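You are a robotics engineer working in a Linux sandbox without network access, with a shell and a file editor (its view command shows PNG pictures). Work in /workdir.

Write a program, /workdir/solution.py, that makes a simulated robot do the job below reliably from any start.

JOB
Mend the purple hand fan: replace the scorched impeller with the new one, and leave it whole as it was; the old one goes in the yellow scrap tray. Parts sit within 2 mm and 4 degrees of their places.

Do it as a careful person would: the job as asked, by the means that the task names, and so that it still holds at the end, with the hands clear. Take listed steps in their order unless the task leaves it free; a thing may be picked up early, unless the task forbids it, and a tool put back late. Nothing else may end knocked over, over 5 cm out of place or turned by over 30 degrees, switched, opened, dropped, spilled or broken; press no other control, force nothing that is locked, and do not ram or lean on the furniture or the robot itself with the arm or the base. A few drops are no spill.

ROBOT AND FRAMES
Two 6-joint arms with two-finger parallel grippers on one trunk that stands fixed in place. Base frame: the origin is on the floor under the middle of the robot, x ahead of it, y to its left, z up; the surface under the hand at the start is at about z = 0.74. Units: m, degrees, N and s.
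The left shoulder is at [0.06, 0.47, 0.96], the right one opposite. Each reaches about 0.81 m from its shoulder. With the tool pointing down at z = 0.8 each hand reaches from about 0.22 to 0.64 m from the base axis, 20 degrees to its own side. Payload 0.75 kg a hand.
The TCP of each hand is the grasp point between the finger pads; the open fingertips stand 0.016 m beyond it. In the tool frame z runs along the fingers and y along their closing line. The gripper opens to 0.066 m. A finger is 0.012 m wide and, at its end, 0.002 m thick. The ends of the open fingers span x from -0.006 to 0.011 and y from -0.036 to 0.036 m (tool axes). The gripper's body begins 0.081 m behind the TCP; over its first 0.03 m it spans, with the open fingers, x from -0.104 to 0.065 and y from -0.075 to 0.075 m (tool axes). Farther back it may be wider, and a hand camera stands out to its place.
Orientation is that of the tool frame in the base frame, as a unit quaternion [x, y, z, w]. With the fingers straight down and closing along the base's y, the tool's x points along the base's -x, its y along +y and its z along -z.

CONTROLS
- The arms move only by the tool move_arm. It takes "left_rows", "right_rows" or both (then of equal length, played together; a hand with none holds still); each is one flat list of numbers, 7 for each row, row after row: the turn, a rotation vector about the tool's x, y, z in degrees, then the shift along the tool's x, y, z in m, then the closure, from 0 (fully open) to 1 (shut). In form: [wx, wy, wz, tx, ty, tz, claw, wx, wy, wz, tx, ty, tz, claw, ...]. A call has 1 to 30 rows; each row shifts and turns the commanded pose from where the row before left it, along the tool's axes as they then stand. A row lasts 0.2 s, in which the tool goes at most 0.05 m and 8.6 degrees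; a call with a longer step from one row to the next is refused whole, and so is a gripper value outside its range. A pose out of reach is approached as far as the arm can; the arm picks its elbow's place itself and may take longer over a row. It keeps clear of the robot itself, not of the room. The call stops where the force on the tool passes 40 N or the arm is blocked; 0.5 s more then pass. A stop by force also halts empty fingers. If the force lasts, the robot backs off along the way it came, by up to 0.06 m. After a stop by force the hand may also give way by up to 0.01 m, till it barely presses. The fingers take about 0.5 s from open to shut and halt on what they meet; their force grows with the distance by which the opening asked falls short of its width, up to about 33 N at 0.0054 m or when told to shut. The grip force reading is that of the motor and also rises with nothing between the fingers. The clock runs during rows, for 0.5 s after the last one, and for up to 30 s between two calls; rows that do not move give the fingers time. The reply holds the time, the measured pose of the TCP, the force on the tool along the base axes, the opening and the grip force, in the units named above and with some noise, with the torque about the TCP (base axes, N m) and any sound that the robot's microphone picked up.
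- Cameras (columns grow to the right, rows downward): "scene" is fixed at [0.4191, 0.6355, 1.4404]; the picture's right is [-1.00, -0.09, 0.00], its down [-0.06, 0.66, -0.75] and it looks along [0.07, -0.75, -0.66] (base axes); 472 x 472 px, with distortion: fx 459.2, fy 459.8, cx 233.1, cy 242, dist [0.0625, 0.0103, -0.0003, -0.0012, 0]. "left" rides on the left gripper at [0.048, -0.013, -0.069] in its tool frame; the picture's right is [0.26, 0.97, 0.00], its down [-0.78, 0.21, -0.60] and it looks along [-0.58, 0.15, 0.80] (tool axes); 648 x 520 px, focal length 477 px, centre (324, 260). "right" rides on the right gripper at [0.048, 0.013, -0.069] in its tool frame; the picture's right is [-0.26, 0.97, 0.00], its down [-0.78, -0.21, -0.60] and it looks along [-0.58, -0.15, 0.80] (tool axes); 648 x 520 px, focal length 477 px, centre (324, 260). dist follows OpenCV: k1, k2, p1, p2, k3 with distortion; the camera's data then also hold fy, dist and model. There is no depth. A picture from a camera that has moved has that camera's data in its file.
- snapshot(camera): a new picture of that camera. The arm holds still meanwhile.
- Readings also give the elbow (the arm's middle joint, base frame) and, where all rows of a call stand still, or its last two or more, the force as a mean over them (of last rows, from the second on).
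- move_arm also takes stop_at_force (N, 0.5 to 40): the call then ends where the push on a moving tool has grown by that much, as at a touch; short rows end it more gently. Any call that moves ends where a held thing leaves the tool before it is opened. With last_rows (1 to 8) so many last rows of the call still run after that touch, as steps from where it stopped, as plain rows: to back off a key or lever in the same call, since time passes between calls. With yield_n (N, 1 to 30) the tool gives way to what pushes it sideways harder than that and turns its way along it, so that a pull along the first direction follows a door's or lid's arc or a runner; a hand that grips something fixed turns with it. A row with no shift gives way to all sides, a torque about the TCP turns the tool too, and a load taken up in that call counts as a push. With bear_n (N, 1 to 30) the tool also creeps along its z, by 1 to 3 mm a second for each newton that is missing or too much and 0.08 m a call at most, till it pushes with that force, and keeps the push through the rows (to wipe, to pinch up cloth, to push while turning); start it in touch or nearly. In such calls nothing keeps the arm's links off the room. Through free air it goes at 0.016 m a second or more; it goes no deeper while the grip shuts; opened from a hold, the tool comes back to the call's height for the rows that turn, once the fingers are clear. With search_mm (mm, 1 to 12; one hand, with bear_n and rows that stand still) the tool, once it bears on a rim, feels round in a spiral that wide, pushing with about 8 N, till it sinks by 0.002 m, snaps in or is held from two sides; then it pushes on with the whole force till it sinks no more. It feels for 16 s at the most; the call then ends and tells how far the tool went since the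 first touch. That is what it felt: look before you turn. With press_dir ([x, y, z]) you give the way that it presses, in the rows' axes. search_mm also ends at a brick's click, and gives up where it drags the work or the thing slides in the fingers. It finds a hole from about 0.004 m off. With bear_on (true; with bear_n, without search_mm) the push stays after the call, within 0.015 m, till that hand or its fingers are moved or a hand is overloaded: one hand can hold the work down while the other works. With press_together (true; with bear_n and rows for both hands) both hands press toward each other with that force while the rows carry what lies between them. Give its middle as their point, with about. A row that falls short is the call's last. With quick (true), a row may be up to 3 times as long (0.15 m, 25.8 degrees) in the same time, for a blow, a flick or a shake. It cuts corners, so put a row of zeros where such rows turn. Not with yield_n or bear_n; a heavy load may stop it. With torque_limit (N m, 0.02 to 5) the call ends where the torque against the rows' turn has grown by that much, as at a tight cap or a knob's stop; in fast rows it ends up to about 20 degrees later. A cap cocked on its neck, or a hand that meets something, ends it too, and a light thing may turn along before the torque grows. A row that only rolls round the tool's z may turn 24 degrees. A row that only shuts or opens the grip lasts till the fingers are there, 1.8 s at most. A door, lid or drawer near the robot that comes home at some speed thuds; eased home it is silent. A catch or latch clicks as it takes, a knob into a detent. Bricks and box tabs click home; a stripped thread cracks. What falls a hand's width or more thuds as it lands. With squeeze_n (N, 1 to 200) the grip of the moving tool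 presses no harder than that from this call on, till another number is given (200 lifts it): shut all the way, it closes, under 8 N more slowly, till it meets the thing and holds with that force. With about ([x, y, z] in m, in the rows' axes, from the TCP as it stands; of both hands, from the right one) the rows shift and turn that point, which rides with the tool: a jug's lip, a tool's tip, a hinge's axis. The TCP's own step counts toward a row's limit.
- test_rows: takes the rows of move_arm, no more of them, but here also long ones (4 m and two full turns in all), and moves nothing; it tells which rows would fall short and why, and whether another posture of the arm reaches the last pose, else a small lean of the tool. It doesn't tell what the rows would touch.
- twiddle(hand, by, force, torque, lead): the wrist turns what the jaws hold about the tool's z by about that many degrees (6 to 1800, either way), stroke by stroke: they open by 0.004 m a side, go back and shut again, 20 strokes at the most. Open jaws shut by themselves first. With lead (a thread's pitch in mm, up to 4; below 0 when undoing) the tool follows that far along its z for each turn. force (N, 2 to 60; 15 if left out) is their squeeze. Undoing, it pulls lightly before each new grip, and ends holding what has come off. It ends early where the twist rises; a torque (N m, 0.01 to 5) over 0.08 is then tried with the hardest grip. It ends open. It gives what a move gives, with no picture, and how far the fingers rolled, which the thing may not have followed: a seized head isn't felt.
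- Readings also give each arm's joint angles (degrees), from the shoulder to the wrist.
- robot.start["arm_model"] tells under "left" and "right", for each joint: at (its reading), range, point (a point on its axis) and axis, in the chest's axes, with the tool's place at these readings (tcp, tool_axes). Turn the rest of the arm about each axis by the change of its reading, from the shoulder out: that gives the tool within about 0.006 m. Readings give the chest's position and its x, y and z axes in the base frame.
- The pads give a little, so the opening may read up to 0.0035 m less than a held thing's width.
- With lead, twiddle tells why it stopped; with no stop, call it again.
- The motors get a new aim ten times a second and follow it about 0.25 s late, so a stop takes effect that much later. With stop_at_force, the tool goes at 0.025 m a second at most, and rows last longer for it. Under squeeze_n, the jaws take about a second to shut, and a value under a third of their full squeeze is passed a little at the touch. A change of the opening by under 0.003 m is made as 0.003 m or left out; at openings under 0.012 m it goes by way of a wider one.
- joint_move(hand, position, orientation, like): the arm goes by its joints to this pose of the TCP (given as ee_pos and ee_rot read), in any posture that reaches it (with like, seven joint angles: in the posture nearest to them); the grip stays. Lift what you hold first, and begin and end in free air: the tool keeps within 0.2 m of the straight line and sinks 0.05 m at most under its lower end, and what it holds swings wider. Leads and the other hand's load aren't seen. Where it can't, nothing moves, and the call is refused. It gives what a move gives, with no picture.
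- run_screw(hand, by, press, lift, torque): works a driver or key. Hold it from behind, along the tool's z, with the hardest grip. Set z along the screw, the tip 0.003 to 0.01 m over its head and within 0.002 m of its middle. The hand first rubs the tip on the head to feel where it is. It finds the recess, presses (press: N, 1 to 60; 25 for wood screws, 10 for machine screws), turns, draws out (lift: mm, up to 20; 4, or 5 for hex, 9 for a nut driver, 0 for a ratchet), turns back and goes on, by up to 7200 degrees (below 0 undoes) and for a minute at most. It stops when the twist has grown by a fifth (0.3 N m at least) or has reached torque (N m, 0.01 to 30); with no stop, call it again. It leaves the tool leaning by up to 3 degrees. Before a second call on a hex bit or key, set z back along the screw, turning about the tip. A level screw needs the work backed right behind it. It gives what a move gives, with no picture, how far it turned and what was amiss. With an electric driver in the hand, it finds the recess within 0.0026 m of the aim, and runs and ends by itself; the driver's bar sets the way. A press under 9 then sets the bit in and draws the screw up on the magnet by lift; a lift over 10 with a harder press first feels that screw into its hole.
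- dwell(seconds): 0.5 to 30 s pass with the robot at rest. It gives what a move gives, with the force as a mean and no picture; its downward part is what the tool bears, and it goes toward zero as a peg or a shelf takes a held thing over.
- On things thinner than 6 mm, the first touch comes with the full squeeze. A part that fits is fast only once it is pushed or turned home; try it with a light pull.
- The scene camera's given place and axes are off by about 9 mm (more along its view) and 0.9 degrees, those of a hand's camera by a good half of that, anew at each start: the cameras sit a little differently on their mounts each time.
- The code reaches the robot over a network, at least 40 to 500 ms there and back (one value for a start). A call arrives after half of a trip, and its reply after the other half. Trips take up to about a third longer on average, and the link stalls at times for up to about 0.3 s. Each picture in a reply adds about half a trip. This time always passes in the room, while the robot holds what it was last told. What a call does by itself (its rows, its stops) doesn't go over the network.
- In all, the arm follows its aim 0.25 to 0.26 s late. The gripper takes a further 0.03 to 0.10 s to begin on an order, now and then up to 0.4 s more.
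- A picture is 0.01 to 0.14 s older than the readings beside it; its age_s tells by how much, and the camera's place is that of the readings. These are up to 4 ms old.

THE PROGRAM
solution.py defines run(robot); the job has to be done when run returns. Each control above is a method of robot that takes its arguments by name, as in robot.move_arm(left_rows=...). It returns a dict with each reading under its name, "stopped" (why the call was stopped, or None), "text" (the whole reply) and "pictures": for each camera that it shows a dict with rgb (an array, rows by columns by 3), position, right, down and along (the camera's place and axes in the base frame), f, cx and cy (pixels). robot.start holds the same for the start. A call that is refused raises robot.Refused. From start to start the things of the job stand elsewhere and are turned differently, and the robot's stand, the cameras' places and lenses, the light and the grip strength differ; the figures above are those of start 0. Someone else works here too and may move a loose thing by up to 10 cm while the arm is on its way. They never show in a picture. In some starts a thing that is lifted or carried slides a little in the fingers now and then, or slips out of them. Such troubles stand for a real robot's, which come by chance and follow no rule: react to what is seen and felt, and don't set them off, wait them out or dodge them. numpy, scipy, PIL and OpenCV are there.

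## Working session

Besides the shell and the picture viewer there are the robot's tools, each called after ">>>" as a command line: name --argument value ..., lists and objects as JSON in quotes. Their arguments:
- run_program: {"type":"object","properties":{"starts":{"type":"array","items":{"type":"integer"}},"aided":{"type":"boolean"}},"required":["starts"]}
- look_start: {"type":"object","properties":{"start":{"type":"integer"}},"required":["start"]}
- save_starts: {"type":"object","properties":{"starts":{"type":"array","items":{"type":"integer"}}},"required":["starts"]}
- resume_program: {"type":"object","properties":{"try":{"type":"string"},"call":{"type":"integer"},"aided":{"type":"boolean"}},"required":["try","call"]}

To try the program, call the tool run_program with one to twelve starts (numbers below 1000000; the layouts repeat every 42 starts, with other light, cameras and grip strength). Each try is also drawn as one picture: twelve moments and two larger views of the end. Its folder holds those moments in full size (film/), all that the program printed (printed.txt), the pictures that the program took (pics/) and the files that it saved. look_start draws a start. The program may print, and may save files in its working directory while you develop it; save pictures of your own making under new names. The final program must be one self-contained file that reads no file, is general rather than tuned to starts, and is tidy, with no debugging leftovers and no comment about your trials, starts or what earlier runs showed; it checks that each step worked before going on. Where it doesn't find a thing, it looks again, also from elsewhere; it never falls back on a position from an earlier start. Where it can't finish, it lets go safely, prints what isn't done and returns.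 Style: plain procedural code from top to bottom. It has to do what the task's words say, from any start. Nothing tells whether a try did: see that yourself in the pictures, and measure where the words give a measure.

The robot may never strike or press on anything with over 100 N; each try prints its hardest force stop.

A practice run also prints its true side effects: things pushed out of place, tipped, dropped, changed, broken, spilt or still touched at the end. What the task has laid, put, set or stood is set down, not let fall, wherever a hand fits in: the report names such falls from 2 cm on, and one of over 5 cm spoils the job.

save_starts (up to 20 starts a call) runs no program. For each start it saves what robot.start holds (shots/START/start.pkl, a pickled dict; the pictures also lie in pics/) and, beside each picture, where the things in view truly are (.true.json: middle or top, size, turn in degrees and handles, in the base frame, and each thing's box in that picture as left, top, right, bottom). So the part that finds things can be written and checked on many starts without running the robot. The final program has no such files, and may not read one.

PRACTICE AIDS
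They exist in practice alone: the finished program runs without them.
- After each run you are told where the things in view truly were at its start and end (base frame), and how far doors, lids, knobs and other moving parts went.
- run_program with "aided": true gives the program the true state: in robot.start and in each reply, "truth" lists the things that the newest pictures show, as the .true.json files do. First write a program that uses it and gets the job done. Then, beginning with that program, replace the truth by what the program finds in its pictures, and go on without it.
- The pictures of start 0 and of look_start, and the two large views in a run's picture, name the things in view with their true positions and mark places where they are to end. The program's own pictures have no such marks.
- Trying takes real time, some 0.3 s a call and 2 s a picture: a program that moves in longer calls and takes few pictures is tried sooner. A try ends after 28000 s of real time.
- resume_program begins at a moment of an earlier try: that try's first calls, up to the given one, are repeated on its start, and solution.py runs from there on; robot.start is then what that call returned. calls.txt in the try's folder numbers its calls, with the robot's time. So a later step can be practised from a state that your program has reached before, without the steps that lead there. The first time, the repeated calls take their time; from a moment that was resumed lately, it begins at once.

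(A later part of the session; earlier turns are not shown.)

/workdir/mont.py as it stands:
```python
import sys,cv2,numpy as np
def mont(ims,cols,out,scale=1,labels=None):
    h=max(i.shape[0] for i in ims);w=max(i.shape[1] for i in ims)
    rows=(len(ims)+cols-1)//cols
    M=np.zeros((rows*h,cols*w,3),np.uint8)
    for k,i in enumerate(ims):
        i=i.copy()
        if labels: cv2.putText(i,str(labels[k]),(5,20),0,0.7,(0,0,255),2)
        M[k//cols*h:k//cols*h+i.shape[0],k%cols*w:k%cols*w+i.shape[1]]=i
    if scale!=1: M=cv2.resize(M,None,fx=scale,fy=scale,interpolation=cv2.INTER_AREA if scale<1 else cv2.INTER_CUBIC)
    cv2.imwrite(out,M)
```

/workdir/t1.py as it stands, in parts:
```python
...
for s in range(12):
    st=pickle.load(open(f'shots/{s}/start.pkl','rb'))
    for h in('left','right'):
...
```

>>> run_program --starts '[0,2]'

```text
start 0: the program ran to its end; ended at 156 s after 191 calls; force stops 0; side effects: none; picture: runs/005_start0/film.png
truly, at the start (base frame, m): air duct middle [0.455, 0.095, 0.792], turned -90.0 degrees; new impeller middle [0.58, 0.071, 0.747], turned -72.0 degrees; rear cup middle [0.455, 0.095, 0.796], turned -90.0 degrees; scorched impeller middle [0.455, 0.095, 0.791], turned -90.0 degrees; yellow scrap tray top [0.57, -0.055, 0.744], turned -90.0 degrees; rejected hand fan middle [0.455, 0.038, 0.768], turned -90.0 degrees; yellow scrap tray middle [0.57, -0.055, 0.752], turned -90.0 degrees; guide pillar middle [0.56, -0.378, 0.766], turned -90.0 degrees
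truly, at the end (base frame, m): air duct middle [0.455, 0.095, 0.792], turned -90.0 degrees; new impeller middle [0.58, 0.071, 0.747], turned -72.0 degrees; rear cup middle [0.455, 0.095, 0.796], turned -90.0 degrees; scorched impeller middle [0.455, 0.095, 0.791], turned -90.0 degrees; yellow scrap tray top [0.57, -0.055, 0.744], turned -90.0 degrees; rejected hand fan middle [0.455, 0.038, 0.768], turned -90.0 degrees; yellow scrap tray middle [0.57, -0.055, 0.752], turned -90.0 degrees; guide pillar middle [0.56, -0.378, 0.766], turned -90.0 degrees; guide pillar middle [0.56, -0.423, 0.766], turned -90.0 degrees; pillar block middle [0.56, -0.445, 0.748], turned -90.0 degrees; guide pillar middle [0.56, -0.468, 0.766], turned -90.0 degrees; hand fan leaflet middle [0.812, 0.024, 0.873], turned -99.0 degrees; guide pillar middle [0.56, -0.513, 0.766], turned -90.0 degrees; core insert middle [0.645, -0.43, 0.756], turned -90.0 degrees

start 2: the program ran to its end; ended at 159 s after 191 calls; force stops 0; side effects: none; picture: runs/005_start2/film.png
truly, at the start (base frame, m): air duct middle [0.405, 0.095, 0.792], turned -90.0 degrees; new impeller middle [0.25, 0.003, 0.747], turned -24.0 degrees; rear cup middle [0.405, 0.095, 0.796], turned -90.0 degrees; scorched impeller middle [0.405, 0.095, 0.791], turned -90.0 degrees; yellow scrap tray top [0.52, -0.055, 0.744], turned -90.0 degrees; rejected hand fan middle [0.405, 0.038, 0.768], turned -90.0 degrees; yellow scrap tray middle [0.52, -0.055, 0.752], turned -90.0 degrees; guide pillar middle [0.51, -0.377, 0.766], turned -90.0 degrees
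truly, at the end (base frame, m): new impeller middle [0.25, 0.003, 0.747], turned -24.0 degrees; rear cup middle [0.405, 0.095, 0.796], turned -90.0 degrees; yellow scrap tray top [0.52, -0.055, 0.744], turned -90.0 degrees; rejected hand fan middle [0.405, 0.038, 0.768], turned -90.0 degrees; yellow scrap tray middle [0.52, -0.055, 0.752], turned -90.0 degrees; guide pillar middle [0.51, -0.377, 0.766], turned -90.0 degrees; guide pillar middle [0.51, -0.422, 0.766], turned -90.0 degrees; pillar block middle [0.51, -0.445, 0.748], turned -90.0 degrees; guide pillar middle [0.51, -0.467, 0.766], turned -90.0 degrees; hand fan leaflet middle [0.774, 0.044, 0.873], turned -71.0 degrees; core insert middle [0.595, -0.43, 0.756], turned -90.0 degrees; core insert middle [0.595, -0.505, 0.756], turned -90.0 degrees
```

```bash
cd /workdir; cat > kin.py <<'E'
import numpy as np
from scipy.spatial.transform import Rotation as Rot
J=[0,1,3,4,5,6]
def rv(v): return Rot.from_rotvec(v).as_matrix()
def mk(st,h):
    m=st['arm_model'][h]
    ax=np.array(m['axis'])[J]; ax/=np.linalg.norm(ax,axis=1)[:,None]
    R=np.array(m['tool_axes']).T; u,_,v=np.linalg.svd(R)
    return dict(at=np.radians(m['at'])[J],pt=np.array(m['point'])[J]+st['chest position'],ax=ax,tcp=np.array(m['tcp'])+st['chest position'],R=u@v)
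def fk(m,q):
    R=np.eye(3);t=np.zeros(3);A=[];P=[]
    for i in range(6):
        A.append(R@m['ax'][i]);P.append(R@m['pt'][i]+t)
        Ri=rv(m['ax'][i]*(q[i]-m['at'][i]))
        t=t+R@(m['pt'][i]-Ri@m['pt'][i]);R=R@Ri
    p=R@m['tcp']+t;A=np.array(A)
    return p,R@m['R'],np.r_[np.cross(A,p-np.array(P)).T,A.T]
def ik(m,p,R,q):
    q=q.copy()
    for _ in range(30):
        p0,R0,Jm=fk(m,q)
        e=np.r_[p-p0,Rot.from_matrix(R@R0.T).as_rotvec()]
        if np.abs(e).max()<1e-7:break
        q+=np.clip(np.linalg.solve(Jm.T@Jm+1e-8*np.eye(6),Jm.T@e),-.3,.3)
    return q
def pose(r, h):
    return np.array(r[h+'_ee_pos']), Rot.from_quat(r[h+'_ee_rot']).as_matrix()
E
cat > t2.py <<'E'
import pickle
from kin import *
np.set_printoptions(precision=2,suppress=True,linewidth=170)
st,log=pickle.load(open('runs/005_start0/log.pkl','rb'))
m=mk(st,'left')
for l in log:
    if l['h']!='left' or l['tag'] not in('ax0','ax2','still'):continue
    q0=np.radians(l['r']['left_joint angles'])[J]
    qc=ik(m,*l['cmd'],q0); p,R=pose(l['r'],'left');q=ik(m,p,R,q0)
    print(l['tag'],(l['cmd'][0]-[.42,.12,.89])*1000,(p-[.42,.12,.89])*1000,np.degrees(qc-q),np.degrees(q)[1:3],l['r']['left_force'])
E
python3 t2.py
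```

```text
ax0 [0. 0. 0.] [ 1.7 -0.8  3.4] [ 0.01  0.19  0.34  0.16 -0.05 -0.5 ] [33.28 73.16] [-0.2, -0.1, 1.7]
ax0 [2. 0. 0.] [ 1.2 -0.7  2. ] [-0.18  0.26 -0.05  0.17 -0.04 -0.46] [33.51 73.04] [-3.8, 3.4, -0.7]
ax0 [4. 0. 0.] [ 1.3 -0.6  0. ] [-0.33  0.2  -0.35  0.17 -0.01 -0.49] [33.86 72.82] [-5.3, 4.9, -0.2]
ax0 [6. 0. 0.] [ 3.6 -0.3  0. ] [-0.28  0.2  -0.35  0.17 -0.01 -0.44] [34.15 72.3 ] [-6.5, 4.4, -0.7]
ax0 [8. 0. 0.] [ 5.5 -0.2 -0.1] [-0.28  0.22 -0.42  0.17  0.03 -0.55] [34.43 71.84] [-6.4, 5.4, -0.5]
ax0 [10.  0.  0.] [ 7.9 -1.1  0.6] [-0.32  0.08 -0.02  0.17 -0.22 -0.48] [34.88 70.91] [-6.5, 4.5, -0.8]
ax0 [12.  0.  0.] [ 9.9 -0.5  1.1] [-0.27  0.2  -0.13  0.17 -0.22 -0.54] [35.06 70.48] [-6.5, 5.3, 0.9]
ax0 [14.  0.  0.] [11.3 -1.2  0.5] [-0.37  0.15 -0.17  0.17 -0.14 -0.64] [35.41 69.98] [-6.1, 4.4, 0.2]
ax0 [16.  0.  0.] [13.2 -0.8  0.1] [-0.34  0.21 -0.35  0.17 -0.02 -0.5 ] [35.67 69.61] [-5.8, 5.3, 0.4]
ax0 [14.  0.  0.] [13.9 -0.7  0.6] [-0.13 -0.17  0.42  0.17 -0.4  -0.29] [35.74 69.39] [-2.8, 2.8, 0.4]
ax0 [12.  0.  0.] [14.4 -1.3 -0.1] [ 0.05 -0.5   0.87  0.08 -0.28 -0.09] [35.76 69.48] [3.0, -3.7, 1.9]
ax0 [10.  0.  0.] [13.   0.  -2.9] [ 0.16 -0.86  0.95  0.18 -0.41  0.  ] [35.82 69.94] [3.9, -3.3, 1.2]
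ax0 [8. 0. 0.] [11.5  1.5 -6.1] [ 0.39 -1.16  0.83  0.02 -0.32  0.27] [35.81 70.59] [5.4, -4.2, -0.2]
ax0 [6. 0. 0.] [10.1  2.2 -7.7] [ 0.43 -1.36  0.86  0.19 -0.31  0.26] [35.71 71.09] [5.8, -5.3, -0.4]
ax0 [4. 0. 0.] [ 7.   1.3 -9.4] [ 0.3  -1.6   0.95  0.11 -0.4   0.15] [35.66 71.52] [7.2, -6.7, -1.5]
ax0 [2. 0. 0.] [ 5.7  2.2 -8.4] [ 0.43 -1.51  0.98  0.11 -0.52  0.28] [35.27 72.01] [8.5, -5.6, -1.1]
ax0 [0. 0. 0.] [ 3.3  2.1 -9. ] [ 0.39 -1.39  0.63  0.1  -0.14  0.25] [34.86 72.87] [5.6, -5.8, -1.7]
ax0 [-2.  0.  0.] [ 1.1  1.5 -8.2] [ 0.33 -1.39  0.79  0.1  -0.29  0.19] [34.57 73.22] [7.6, -5.9, -0.9]
ax0 [-4.  0.  0.] [-0.3  1.6 -8.5] [ 0.39 -1.48  0.88  0.1  -0.29  0.25] [34.37 73.62] [6.1, -6.2, -1.0]
ax0 [-6.  0.  0.] [-2.7  2.3 -9. ] [ 0.42 -1.35  0.55  0.1  -0.09  0.27] [33.96 74.45] [7.1, -5.7, -0.7]
ax0 [-8.  0.  0.] [-5.   2.  -8.7] [ 0.37 -1.33  0.57  0.09 -0.13  0.34] [33.66 74.92] [7.0, -6.2, -1.9]
ax0 [-10.   0.   0.] [-7.2  1.4 -8.6] [ 0.31 -1.37  0.66  0.09 -0.18  0.28] [33.42 75.31] [6.1, -5.6, -0.4]
ax0 [-12.   0.   0.] [-9.  2. -8.] [ 0.38 -1.28  0.61  0.09 -0.22  0.23] [33.05 75.85] [5.3, -4.8, -0.8]
ax0 [-14.   0.   0.] [-10.9   1.4  -8.6] [ 0.34 -1.41  0.72  0.08 -0.2   0.2 ] [32.91 76.22] [6.7, -6.6, -1.1]
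ax0 [-16.   0.   0.] [-13.3   0.8  -7.8] [ 0.26 -1.38  0.82  0.08 -0.33  0.12] [32.61 76.58] [7.0, -5.6, -1.1]
ax0 [-14.   0.   0.] [-13.4   0.8  -7.9] [ 0.08 -1.1   0.32  0.08 -0.11 -0.06] [32.6  76.61] [4.9, -4.3, -0.9]
ax0 [-12.   0.   0.] [-13.7   1.   -7.8] [-0.12 -0.81 -0.17  0.16  0.01 -0.29] [32.58 76.63] [-1.4, 1.5, -2.3]
ax0 [-10.   0.   0.] [-12.5  -0.3  -4.4] [-0.26 -0.48 -0.05  0.08 -0.2  -0.4 ] [32.53 76.03] [-3.4, 2.3, -1.5]
ax0 [-8.  0.  0.] [-11.2  -0.2  -3.9] [-0.31 -0.22 -0.4   0.08  0.05 -0.56] [32.55 75.89] [-4.0, 3.8, -0.8]
ax0 [-6.  0.  0.] [-8.4 -0.7 -0.8] [-0.28  0.02 -0.2   0.08 -0.07 -0.54] [32.59 75.2 ] [-5.0, 4.0, 0.5]
ax0 [-4.  0.  0.] [-5.9 -1.   0.2] [-0.27  0.09 -0.11  0.08 -0.06 -0.41] [32.81 74.61] [-6.0, 5.7, -0.1]
ax0 [-2.  0.  0.] [-4.3 -0.4  0.3] [-0.25  0.24 -0.35  0.09  0.04 -0.39] [32.95 74.36] [-5.0, 4.8, -0.8]
ax0 [0. 0. 0.] [-2.9 -0.9  0.1] [-0.34  0.24 -0.4   0.09  0.08 -0.48] [33.23 73.9 ] [-6.0, 4.5, 0.2]
ax2 [0. 0. 0.] [-0.6 -2.  -8.5] [-0.25 -1.36  0.69  0.09 -0.22 -0.39] [34.83 72.8 ] [5.7, -5.7, -0.2]
ax2 [0. 0. 2.] [-0.6 -1.9 -8.4] [-0.24 -1.47  0.49  0.09  0.08 -0.38] [34.81 72.82] [5.1, -5.5, -1.0]
ax2 [0. 0. 4.] [-1.3 -0.9 -7.6] [-0.21 -1.52  0.35  0.1  -0.04 -0.36] [34.75 72.78] [2.4, -3.8, -2.0]
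ax2 [0. 0. 6.] [-1.9 -0.3 -5.6] [-0.21 -1.46  0.23  0.1  -0.15 -0.36] [34.57 72.71] [3.4, -2.7, -2.6]
ax2 [0. 0. 8.] [-2.2 -0.1 -4.6] [-0.22 -1.44 -0.    0.1   0.07 -0.36] [34.43 72.74] [0.2, -2.6, -2.3]
ax2 [ 0.  0. 10.] [-2.7  0.4 -3.6] [-0.19 -1.52 -0.06  0.02 -0.04 -0.31] [34.4  72.61] [0.4, -1.2, -3.6]
ax2 [ 0.  0. 12.] [-2.8  0.7 -1.3] [-0.17 -1.43 -0.16  0.02 -0.03 -0.29] [34.2 72.5] [0.3, -0.7, -4.0]
ax2 [ 0.  0. 14.] [-3.3  1.2  0.9] [-0.14 -1.32 -0.31 -0.06 -0.07 -0.24] [33.98 72.45] [-0.3, -0.6, -3.4]
ax2 [ 0.  0. 16.] [-2.9  1.   2.5] [-0.16 -1.36 -0.32  0.02  0.06 -0.39] [33.91 72.25] [-1.0, -0.4, -2.9]
ax2 [ 0.  0. 14.] [-2.7  0.7  3.4] [-0.16 -1.27  0.1   0.02 -0.45 -0.4 ] [33.93 72.03] [1.1, -2.1, -2.7]
ax2 [ 0.  0. 12.] [-1.8  0.1  3.4] [-0.17 -1.09  0.18  0.1  -0.31 -0.43] [33.86 72.16] [0.8, -1.8, -2.2]
ax2 [ 0.  0. 10.] [-0.9 -0.8  3.6] [-0.17 -0.88  0.26  0.09 -0.11 -0.43] [33.75 72.29] [2.9, -4.6, -1.5]
ax2 [0. 0. 8.] [-0.1 -1.4  3.6] [-0.12 -0.79  0.51  0.   -0.2  -0.35] [33.78 72.23] [1.2, -2.5, -0.7]
ax2 [0. 0. 6.] [ 0.5 -2.1  3.7] [-0.13 -0.74  0.84  0.   -0.42 -0.36] [33.85 72.1 ] [2.7, -2.8, 0.3]
ax2 [0. 0. 4.] [ 0.5 -2.   2. ] [-0.16 -0.65  0.74  0.09 -0.33 -0.41] [33.88 72.39] [2.4, -3.3, 1.8]
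ax2 [0. 0. 2.] [ 0.6 -2.   1.4] [-0.15 -0.47  0.69  0.09 -0.31 -0.4 ] [33.81 72.62] [2.3, -2.3, 1.4]
ax2 [0. 0. 0.] [ 0.9 -2.2  0.5] [-0.14 -0.35  0.72  0.08 -0.28 -0.39] [33.83 72.78] [2.4, -2.9, 0.2]
ax2 [ 0.  0. -2.] [ 1.4 -2.7  0.3] [-0.14 -0.16  0.73  0.08 -0.17 -0.39] [33.75 72.95] [0.9, -2.0, 2.1]
ax2 [ 0.  0. -4.] [ 0.8 -2.2 -1.7] [-0.15 -0.11  0.65  0.08 -0.3  -0.4 ] [33.83 73.21] [1.3, -2.1, 2.1]
ax2 [ 0.  0. -6.] [ 1.6 -2.5 -2.4] [-0.07 -0.01  0.74 -0.01 -0.24 -0.3 ] [33.86 73.29] [0.2, -1.4, 2.0]
ax2 [ 0.  0. -8.] [ 0.9 -2.1 -4.3] [-0.1   0.16  0.47 -0.01 -0.14 -0.33] [33.82 73.74] [0.7, -1.0, 1.4]
ax2 [  0.   0. -10.] [ 1.  -2.3 -5.4] [-0.11  0.17  0.61 -0.01 -0.3  -0.33] [33.94 73.76] [0.5, -0.7, 2.4]
ax2 [  0.   0. -12.] [ 1.3 -2.2 -7.6] [-0.07  0.14  0.64 -0.01 -0.29 -0.3 ] [34.11 73.9 ] [0.8, -0.8, 2.0]
ax2 [  0.   0. -14.] [ 1.3 -2.3 -9. ] [-0.08  0.17  0.71 -0.01 -0.39 -0.31] [34.21 74.  ] [-0.1, -0.9, 2.3]
ax2 [  0.   0. -16.] [  1.9  -2.8 -11.2] [-0.11  0.06  0.86  0.08 -0.35 -0.36] [34.46 74.01] [1.2, 0.2, 1.5]
ax2 [  0.   0. -14.] [  1.6  -2.5 -11.5] [-0.07 -0.07  0.62 -0.01 -0.07 -0.3 ] [34.45 74.08] [0.6, -0.5, 0.8]
ax2 [  0.   0. -12.] [  0.7  -1.4 -11.7] [-0.09 -0.22  0.44  0.08 -0.15 -0.35] [34.46 74.1 ] [-1.1, 0.6, 0.6]
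ax2 [  0.   0. -10.] [ -0.3  -0.7 -12. ] [-0.11 -0.36  0.23  0.09 -0.11 -0.37] [34.47 74.15] [-2.8, 1.3, -0.1]
ax2 [ 0.  0. -8.] [ -0.9   0.2 -11.5] [-0.12 -0.41  0.02  0.18 -0.09 -0.41] [34.39 74.18] [-2.0, -0.2, -0.7]
ax2 [ 0.  0. -6.] [ -1.2   0.6 -11.4] [-0.05 -0.55 -0.11  0.01  0.02 -0.28] [34.4  74.15] [-0.1, -0.3, -1.6]
ax2 [ 0.  0. -4.] [ -1.5   1.  -10.6] [-0.07 -0.7  -0.1   0.09 -0.09 -0.33] [34.42 73.96] [-2.3, 1.7, -2.5]
ax2 [ 0.  0. -2.] [ -1.9   1.4 -10.4] [-0.07 -0.81 -0.26  0.1   0.02 -0.33] [34.41 73.94] [-2.0, 2.3, -2.4]
ax2 [0. 0. 0.] [-1.9  1.  -9.2] [-0.11 -1.03 -0.04  0.1  -0.14 -0.37] [34.5  73.54] [-1.0, 0.8, -2.6]
still [0. 0. 0.] [-1.8  1.  -9. ] [-0.1  -1.03 -0.    0.1  -0.18 -0.36] [34.5 73.5] [-2.0, 1.6, -2.2]
still [0. 0. 0.] [-1.7  0.9 -8.8] [-0.07 -0.99 -0.03  0.01 -0.11 -0.3 ] [34.46 73.53] [-1.1, 0.9, -2.2]
still [0. 0. 0.] [-1.8  1.  -8.7] [-0.1  -0.89 -0.18  0.1   0.02 -0.36] [34.37 73.67] [-1.5, 1.5, -2.3]
still [0. 0. 0.] [-1.7  0.9 -8.4] [-0.1  -0.9  -0.1   0.1  -0.05 -0.36] [34.37 73.6 ] [-0.1, 1.3, -2.0]
still [0. 0. 0.] [-1.6  0.9 -8.2] [-0.09 -0.9  -0.06  0.1  -0.09 -0.35] [34.38 73.56] [-1.6, 0.4, -1.7]
still [0. 0. 0.] [-1.4  0.9 -7.9] [-0.07 -0.91  0.02  0.1  -0.16 -0.33] [34.39 73.48] [-0.4, -1.0, -1.8]
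```

```bash
cd /workdir; cat > t3.py <<'E'
import pickle
from kin import *
from mont import *
st,log=pickle.load(open('runs/005_start0/log.pkl','rb'))
ims=[];lab=[]
for l in log:
    if l['tag']=='fing':
        im=l['s']['pictures'][l['h']]['rgb'][...,::-1]
        ims.append((255*(im/255.)**0.5).astype(np.uint8));lab.append(l['r'][l['h']+'_width'])
print(lab)
mont([ims[i] for i in(5,6,7,8,9,2)],3,'v/a.png',labels=[lab[i] for i in(5,6,7,8,9,2)])
E
python3 t3.py
```

```text
[0.066, 0.05, 0.0328, 0.0168, 0.0, 0.066, 0.05, 0.0328, 0.016, 0.0]
```

View /workdir/v/a.png

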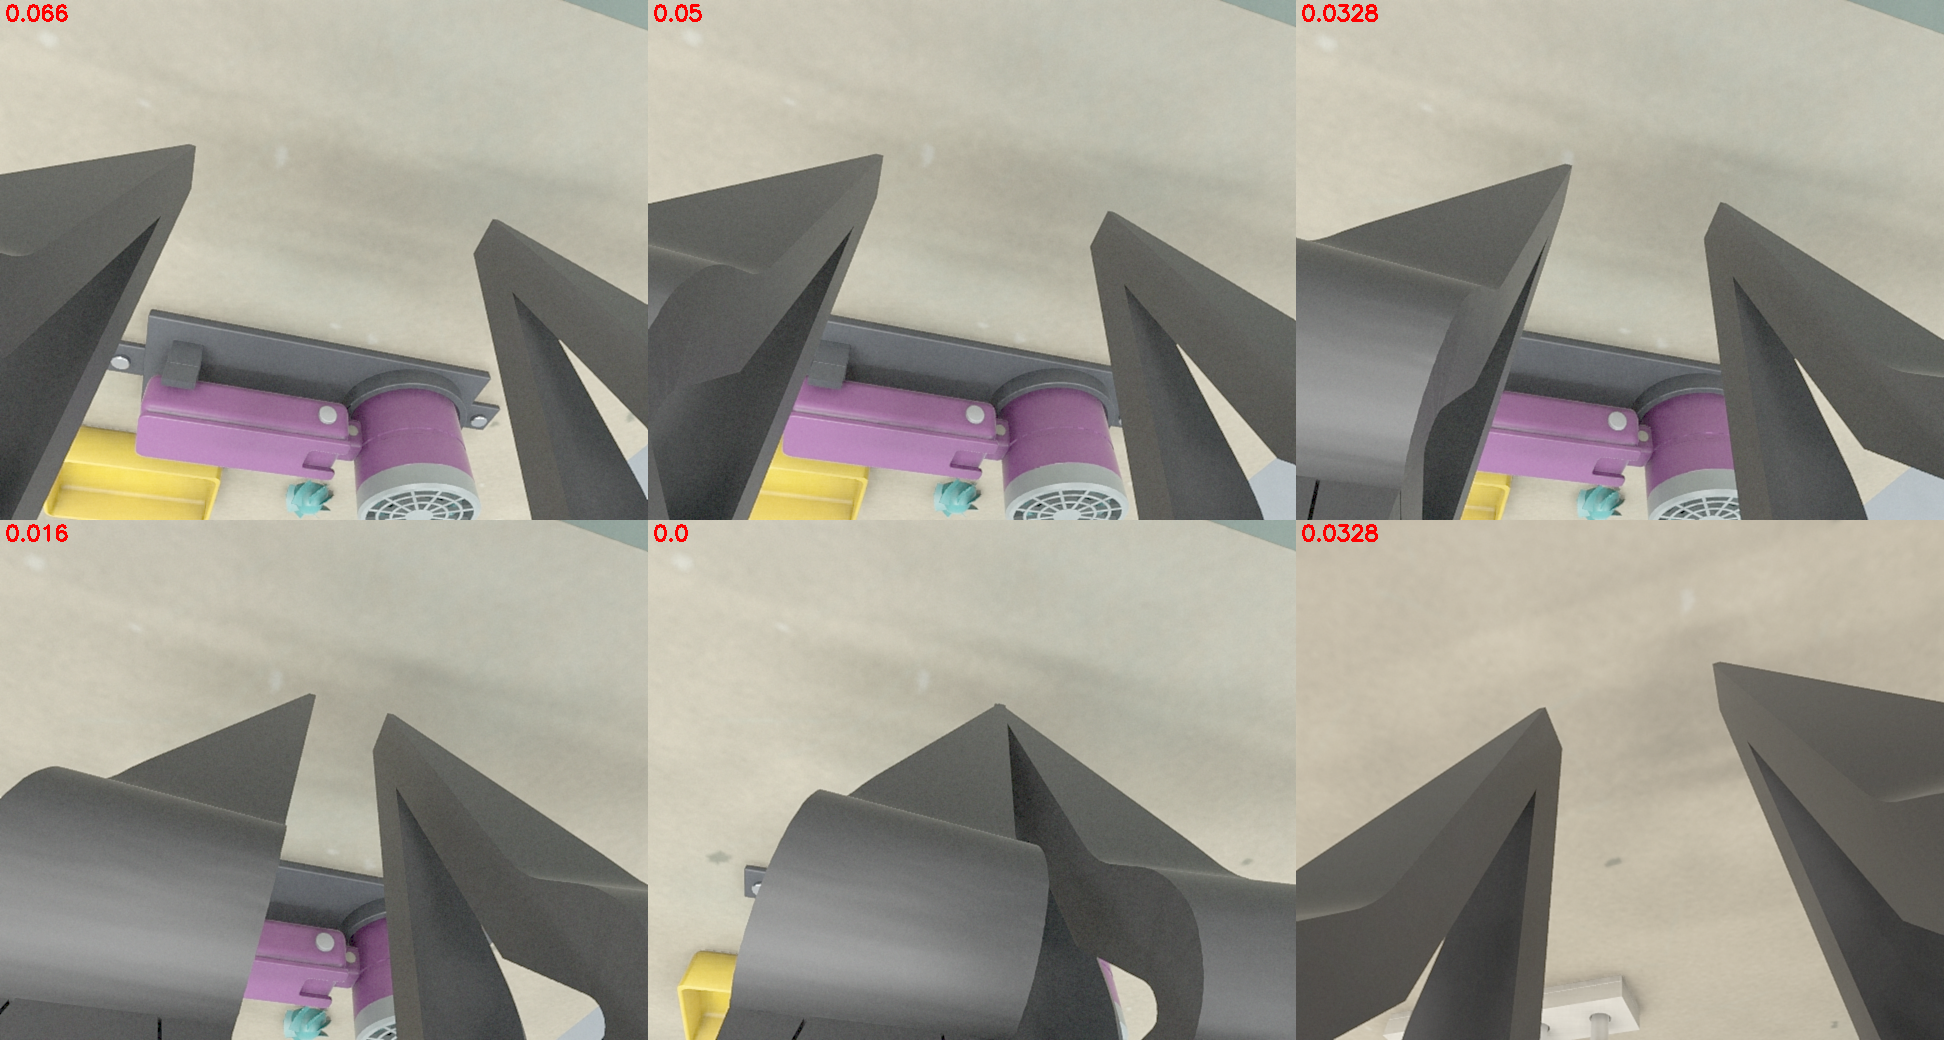

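```bash
cd /workdir; cat > fing_ba.py <<'E'
import pickle,numpy as np,cv2
from scipy.optimize import least_squares
from scipy.sparse import lil_matrix
from kin import *
from mont import *
np.set_printoptions(precision=2,suppress=True,linewidth=170)
F=476.6;C=np.array([323.5,259.5])
def nominal(h):
    s=1 if h=='left' else -1
    R=np.array([[0.2562*s,0.9666,0],[-0.7755,0.2058*s,-0.5967],[-0.5768,0.1529*s,0.8024]]).T
    u,_,v=np.linalg.svd(R)
    return u@v,np.array([0.0477,-0.0127*s,-0.0703 if h=='left' else -0.0686])
def proj(h,x,X):
    R,p=nominal(h);R=rv(x[3:]*np.pi/180)@R
    P=(X-p-x[:3]/1000)@R
    return P[:,:2]/P[:,2:]*F+C
def model(m,w):
    a,a2,t,zt,y0,xa,ya,xd,yd,zt2=m
    X=[];Y=[];I=[]
    for s in(-1,1):
        P0=[a,t,zt];P1=[a,y0,zt];P2=[a2,y0,zt2];Q0=[xa,ya,zt-30];Q2=[xd,yd,zt-30]
        for k,(A,B,n,lo,hi) in enumerate(((Q0,P0,16,0.1,.96),(P1,P2,6,.2,.8),(P2,Q2,20,.04,1.3))):
            A=np.array(A,float);B=np.array(B,float)
            for u in np.linspace(lo,hi,n):
                p=A+(B-A)*u;q=p+(B-A)/np.linalg.norm(B-A)*0.1*(-s)
                X.append([p[0],s*(p[1]+w*500),p[2]]);Y.append([q[0],s*(q[1]+w*500),q[2]])
    return np.array(X)/1000,np.array(Y)/1000
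def samp(im,uv): return cv2.remap(im,uv[...,0].astype('f4'),uv[...,1].astype('f4'),cv2.INTER_LINEAR,borderMode=cv2.BORDER_REPLICATE)
def geo(h,x,m,w):
    X,Y=model(m,w);u=proj(h,x,X);t=proj(h,x,Y)-u;t/=np.linalg.norm(t,axis=1)[:,None]
    return u,np.c_[-t[:,1],t[:,0]]
def match(ch,u,n,L):
    d=np.arange(-L-1,L+1.1,.5)
    pr=samp(ch,u[:,None]+n[:,None]*d[None,:,None]);g=pr[:,2:]-pr[:,:-2];d=d[1:-1]
    k=np.clip(np.argmax(g,1),1,len(d)-2);i=np.arange(len(k))
    a,b,c=g[i,k-1],g[i,k],g[i,k+1]
    off=np.clip(.5*(a-c)/np.minimum(a-2*b+c,-1e-6),-1,1)*.5
    ok=(b>0.5)&(u>4).all(1)&(u<[644,516]).all(1)
    return u+n*(d[k]+off)[:,None],ok
views=[]
for s in range(31):
    st=pickle.load(open(f'shots/{s}/start.pkl','rb'))
    for h in('left','right'): views.append(dict(h=h,key=(s,h),w=st[h+'_width'],rgb=st['pictures'][h]['rgb']))
for s in(0,2):
    st,log=pickle.load(open(f'runs/005_start{s}/log.pkl','rb'))
    for l in log:
        if l['tag']=='fing' and l['r'][l['h']+'_width']>0.04: views.append(dict(h=l['h'],key=(s,l['h']),w=l['r'][l['h']+'_width'],rgb=l['s']['pictures'][l['h']]['rgb']))
for v in views: v['ch']=cv2.GaussianBlur(-np.sqrt(v['rgb'].astype('f4').mean(2)),(0,0),.8)
keys=sorted({v['key'] for v in views});cam={k:np.zeros(6) for k in keys}
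# hand-picked points of one view to start the model
m=np.array([4,-4,1.5,16,0,15,10,-15,0,16.])
pts={0.066:dict(m1=[(188,144),(0,174),(195,147),(191,188),(40,520)],p1=[(498,220),(648,304),(492,219),(474,254),(532,520)]),
     0.05:dict(m1=[(228,154),(0,204),(235,156),(229,197),(112,520)],p1=[(465,212),(648,321),(460,211),(443,247),(490,520)])}
def r0(z):
    m=z[:10];x=z[10:];out=[]
    for w,d in pts.items():
        u,n=geo('left',x,m,w);N=len(u)//2
        for j,key in enumerate(('m1','p1')):
            p=np.array(d[key],float)
            for (A,B),sl in zip(((p[0],p[1]),(p[2],p[3]),(p[3],p[4])),(slice(0,16),slice(16,22),slice(22,42))):
                t=(B-A)/np.linalg.norm(B-A);out+=list((u[j*N:][sl]-A)@[-t[1],t[0]])
            s=2*j-1
            out+=list(3*(proj('left',x,np.array([[m[0],s*(m[2]+w*500),m[3]],[m[0],s*(m[4]+w*500),m[3]],[m[1],s*(m[4]+w*500),m[9]]])/1000)-p[[0,2,3]]).ravel())
    return np.r_[out,x[:3]/3,x[3:]/.3,(m[3]-16)*3,(m[0]+m[1])*3]
z=least_squares(r0,np.r_[m,np.zeros(6)]);print(z.x,z.cost);m=z.x[:10]
u,n=geo('left',z.x[10:],m,.066);print('sign',np.sign(samp(views[0]['ch'],(u+3*n)[None])-samp(views[0]['ch'],(u-3*n)[None])))
g=np.arange(-10,10.1,1.25);G=np.array(np.meshgrid(g,g,g)).reshape(3,-1).T
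for v in views[:62]:
    ch=cv2.GaussianBlur(v['ch'],(0,0),3);X,Y=model(m,v['w']);_,n=geo(v['h'],np.zeros(6),m,v['w'])
    U=np.array([proj(v['h'],np.r_[t,0,0,0],X) for t in G])
    sc=np.minimum(samp(ch,U+3*n)-samp(ch,U-3*n),2).mean(1)
    cam[v['key']]=np.r_[G[sc.argmax()],0,0,0]
for L in(7,4,2,2):
    for v in views:
        u,n=geo(v['h'],cam[v['key']],m,v['w']);v['obs'],v['ok']=match(v['ch'],u,n,L);v['n']=n
    def res(z):
        out=[];mm={}
        for v in views:
            k=keys.index(v['key'])
            if v['w'] not in mm: mm[v['w']]=model(z[:10],v['w'])[0]
            u=proj(v['h'],z[10+6*k:16+6*k],mm[v['w']])
            out.append(((u-v['obs'])*v['n']).sum(1)*v['ok']/.3)
        return np.r_[np.concatenate(out),(z[10:].reshape(-1,6)/[3,3,3,.4,.4,.4]).ravel()*.5]
    z0=np.r_[m,np.concatenate([cam[k] for k in keys])];S=lil_matrix((len(res(z0)),len(z0)),dtype=int)
    for i,v in enumerate(views):
        k=keys.index(v['key']);S[i*84:i*84+84,:10]=1;S[i*84:i*84+84,10+6*k:16+6*k]=1
    for i in range(len(z0)-10):S[len(views)*84+i,10+i]=1
    from scipy.optimize._numdiff import approx_derivative
    z=z0
    for it in range(4):
        Jm=approx_derivative(res,z,sparsity=S,method='2-point',abs_step=1e-4).toarray();r=res(z)
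        W=1/(1+(r/(L/2))**2);W[len(views)*84:]=1
        z=z-np.linalg.solve(Jm.T@(Jm*W[:,None])+1e-6*np.eye(len(z)),Jm.T@(W*r))
    m=z[:10];cam={k:z[10+6*i:16+6*i] for i,k in enumerate(keys)};r=res(z)[:len(views)*84]
    print(L,m,np.median(np.abs(r))*.3,np.mean(np.abs(r)>3))
A=np.array([cam[k] for k in keys])
for j in(0,1):print(A[j::2].mean(0),A[j::2].std(0))
print(A[:12]);print(np.mean(np.abs(r.reshape(-1,84))>3,1))
print(np.median(r.reshape(-1,84)[0:62:2],0)*.3)
E
time python3 fing_ba.py
```

```text
[  4.72  -4.73   1.18  16.05  -0.3   11.68  13.06 -12.87   1.36  15.39   1.27  -5.24  -3.97   0.09  -0.03  -0.26] 50.302132831447814
sign [[1. 1. 1. 1. 1. 1. 1. 1. 1. 1. 1. 1. 1. 1. 1. 1. 1. 1. 1. 1. 1. 1. 1. 1. 1. 1. 1. 1. 1. 1. 1. 1. 1. 1. 1. 1. 1. 1. 1. 1. 1. 1. 1. 1. 1. 1. 1. 1. 1. 1. 1. 1. 1. 1. 1.
  1. 1. 1. 1. 1. 1. 1. 1. 1. 1. 1. 1. 1. 1. 1. 1. 1. 1. 1. 1. 1. 1. 1. 1. 1. 1. 1. 1. 1.]]
7 [  8.02  -1.82   2.11  16.02  -0.03  14.27  14.61 -12.23   2.77  16.06] 0.0926619860239688 0.018537414965986394
4 [  7.97  -1.81   2.21  15.97  -0.05  14.19  14.76 -12.45   2.86  16.  ] 0.08774640822958057 0.013605442176870748
2 [  7.96  -1.8    2.23  15.92  -0.06  14.16  14.84 -12.51   2.88  15.95] 0.07301098385121828 0.008503401360544218
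2 [  7.96  -1.8    2.24  15.91  -0.06  14.15  14.88 -12.53   2.9   15.95] 0.07089752643236755 0.006802721088435374
[-0.54 -0.31  1.68 -0.05  0.09 -0.08] [3.77 2.75 4.65 0.34 0.33 0.45]
[ 0.54 -0.22 -1.68  0.01 -0.09  0.28] [3.75 3.14 4.58 0.3  0.28 0.4 ]
[[ 3.97 -6.17 -4.92 -0.36  0.52 -0.35]
 [-0.47 -3.47  1.3  -0.19 -0.26  0.64]
 [-3.65 -3.67  3.72  0.23 -0.11 -0.21]
 [-4.12  7.45 -8.63  0.11  0.08  0.33]
 [ 1.89 -4.81  5.   -0.57 -0.07 -0.35]
 [ 2.28 -0.49  0.1  -0.08 -0.43  0.43]
 [-2.12  3.12  6.95 -0.11 -0.12  0.07]
 [-2.58 -0.6  -1.01  0.17 -0.13  0.34]
 [-1.61  1.49  7.74  0.32 -0.39 -0.67]
 [-4.48 -2.6  -0.52 -0.15 -0.09 -0.08]
 [ 0.18  3.91  3.89  0.19 -0.39 -0.23]
 [ 9.6  -3.51 -9.88  0.23 -0.09  0.53]]
[0.   0.   0.01 0.04 0.02 0.   0.   0.   0.   0.01 0.   0.   0.   0.   0.01 0.   0.01 0.01 0.01 0.   0.01 0.   0.01 0.   0.   0.   0.   0.   0.05 0.   0.   0.07 0.
 0.   0.05 0.   0.   0.   0.   0.01 0.   0.01 0.01 0.01 0.   0.   0.02 0.01 0.01 0.01 0.01 0.   0.   0.   0.01 0.   0.   0.   0.   0.01 0.   0.   0.   0.   0.   0.
 0.   0.   0.01 0.  ]
[ 0.    0.    0.    0.    0.    0.   -0.03  0.    0.02  0.01  0.    0.    0.03  0.   -0.    0.   -0.13 -0.17 -0.02 -0.03  0.    0.06  0.05  0.03  0.04  0.03  0.07  0.04
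  0.03 -0.    0.06 -0.03  0.01  0.03  0.01 -0.    0.02  0.05  0.02  0.05 -0.02 -0.05  0.    0.    0.    0.   -0.01  0.03  0.08  0.01 -0.03  0.02 -0.01  0.01  0.02 -0.05
 -0.06  0.01  0.03  0.   -0.   -0.03  0.   -0.03  0.    0.    0.    0.    0.    0.01  0.   -0.02 -0.02 -0.02 -0.01  0.01 -0.02 -0.01  0.   -0.01  0.04 -0.01  0.02  0.02]
real	0m15.234s
user	0m16.862s
sys	0m0.499s
```

```bash
cd /workdir; cat > t4.py <<'E'
import pickle
from kin import *
from mont import *
from scipy.optimize import least_squares
np.set_printoptions(precision=2,suppress=True,linewidth=170)
log=pickle.load(open('runs/004_start0/log.pkl','rb'))
F=476.6;C=np.array([323.5,259.5])
R0=np.array([[0.2562,0.9666,0],[-0.7755,0.2058,-0.5967],[-0.5768,0.1529,0.8024]]).T
u,_,v=np.linalg.svd(R0);R0=rv(np.radians([-.36,.52,-.35]))@u@v;p0=np.array([.0477+.00397,-.0127-.00617,-.0703-.00492])
def cam(i,x):
    p,R=pose(log[i][0],'left');R=rv(x[3:6])@R
    return p+x[:3]+R@p0-[.455,.095,.74],R@R0
def pr(i,x,X):
    p,R=cam(i,x);P=(np.array(X)-p)@R
    return P[...,:2]/P[...,2:]*F+C
obs={1:dict(c=(350,385),b=(263,404),k=(261,483),e=(420,519)),2:dict(c=(344,352),b=(245,382),k=(241,466),t=(457,467)),6:dict(c=(350,200),b=(220,288),k=(211,395),t=(520,373),e=(648,505)),7:dict(c=(382,88),b=(237,227),k=(226,291),e=(648,380)),8:dict(b=(168,329),k=(133,393)),4:dict(c=(295,342))}
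def res(x):
    P=dict(c=[0,0,.069],b=x[6:9],k=[x[9],x[10],.006],t=x[11:14]);o=[]
    for i,d in obs.items():
        for k,uv in d.items():
            uv=np.array([647,519])-uv
            if k=='e':
                a,b=pr(i,x,[P['k'],np.add(P['k'],[0,-.1,0])]);t=(b-a)/np.linalg.norm(b-a);o.append((uv-a)@[-t[1],t[0]])
            else:o+=list(pr(i,x,P[k])-uv)
    return np.r_[o,x[6]*1000]
z=least_squares(res,np.r_[np.zeros(6),0,.05,.01,-.04,.04,-.02,-.05,.03],loss='soft_l1');x=z.x
print(x[:3]*1000,np.degrees(x[3:6]),x[6:]*1000,z.fun)
def rect(i,f,box,s):
    a,b=np.meshgrid(np.arange(box[0],box[1],1/s),np.arange(box[2],box[3],1/s));uv=pr(i,x,f(a/1000,b/1000)).astype('f4')
    im=cv2.remap(log[i][1]['pictures']['left']['rgb'][...,::-1].copy(),uv[...,0],uv[...,1],cv2.INTER_CUBIC)
    im=(255*(im/255.)**.6).astype('u1')
    for g in range(-200,200,10):
        cv2.putText(im,str(g),(int((g-box[0])*s),12),0,.4,(0,0,255));cv2.putText(im,str(g),(0,int((g-box[2])*s)),0,.4,(0,0,255))
        for k in range(-200,200,10): cv2.circle(im,(int((g-box[0])*s),int((k-box[2])*s)),1,(0,0,255),-1)
    return im
top=lambda z:(lambda a,b:np.stack([-b,-a,0*a+z],-1))
mont([rect(4,top(.069),(-40,60,-35,35),9),rect(2,top(.006),(-70,80,-50,55),6),rect(2,top(.04),(-0,112,-40,40),8),rect(7,lambda a,b:np.stack([0*a-.031,-a,-b],-1),(-50,60,-75,5),8)],2,'v/a.png')
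E
python3 t4.py
```

```text
[-0.22 -0.82  2.85] [ 2.51 -0.28  0.41] [ -0.37  54.5    8.18 -40.17  41.64 -23.74 -52.41  37.91] [ -1.07   1.24   0.95  -0.04   1.15   0.6  -10.04  -0.47   1.95   0.65   1.18   1.33  -0.58  -1.42  -0.6    3.15  -0.84   3.72  -0.67   3.76   1.26   0.67   0.37   0.17
   0.38   1.14  -1.11   0.48  -0.66  -2.     6.03 -11.87  -0.9  -16.42  -3.37  -0.6   -1.67  -0.37]
```

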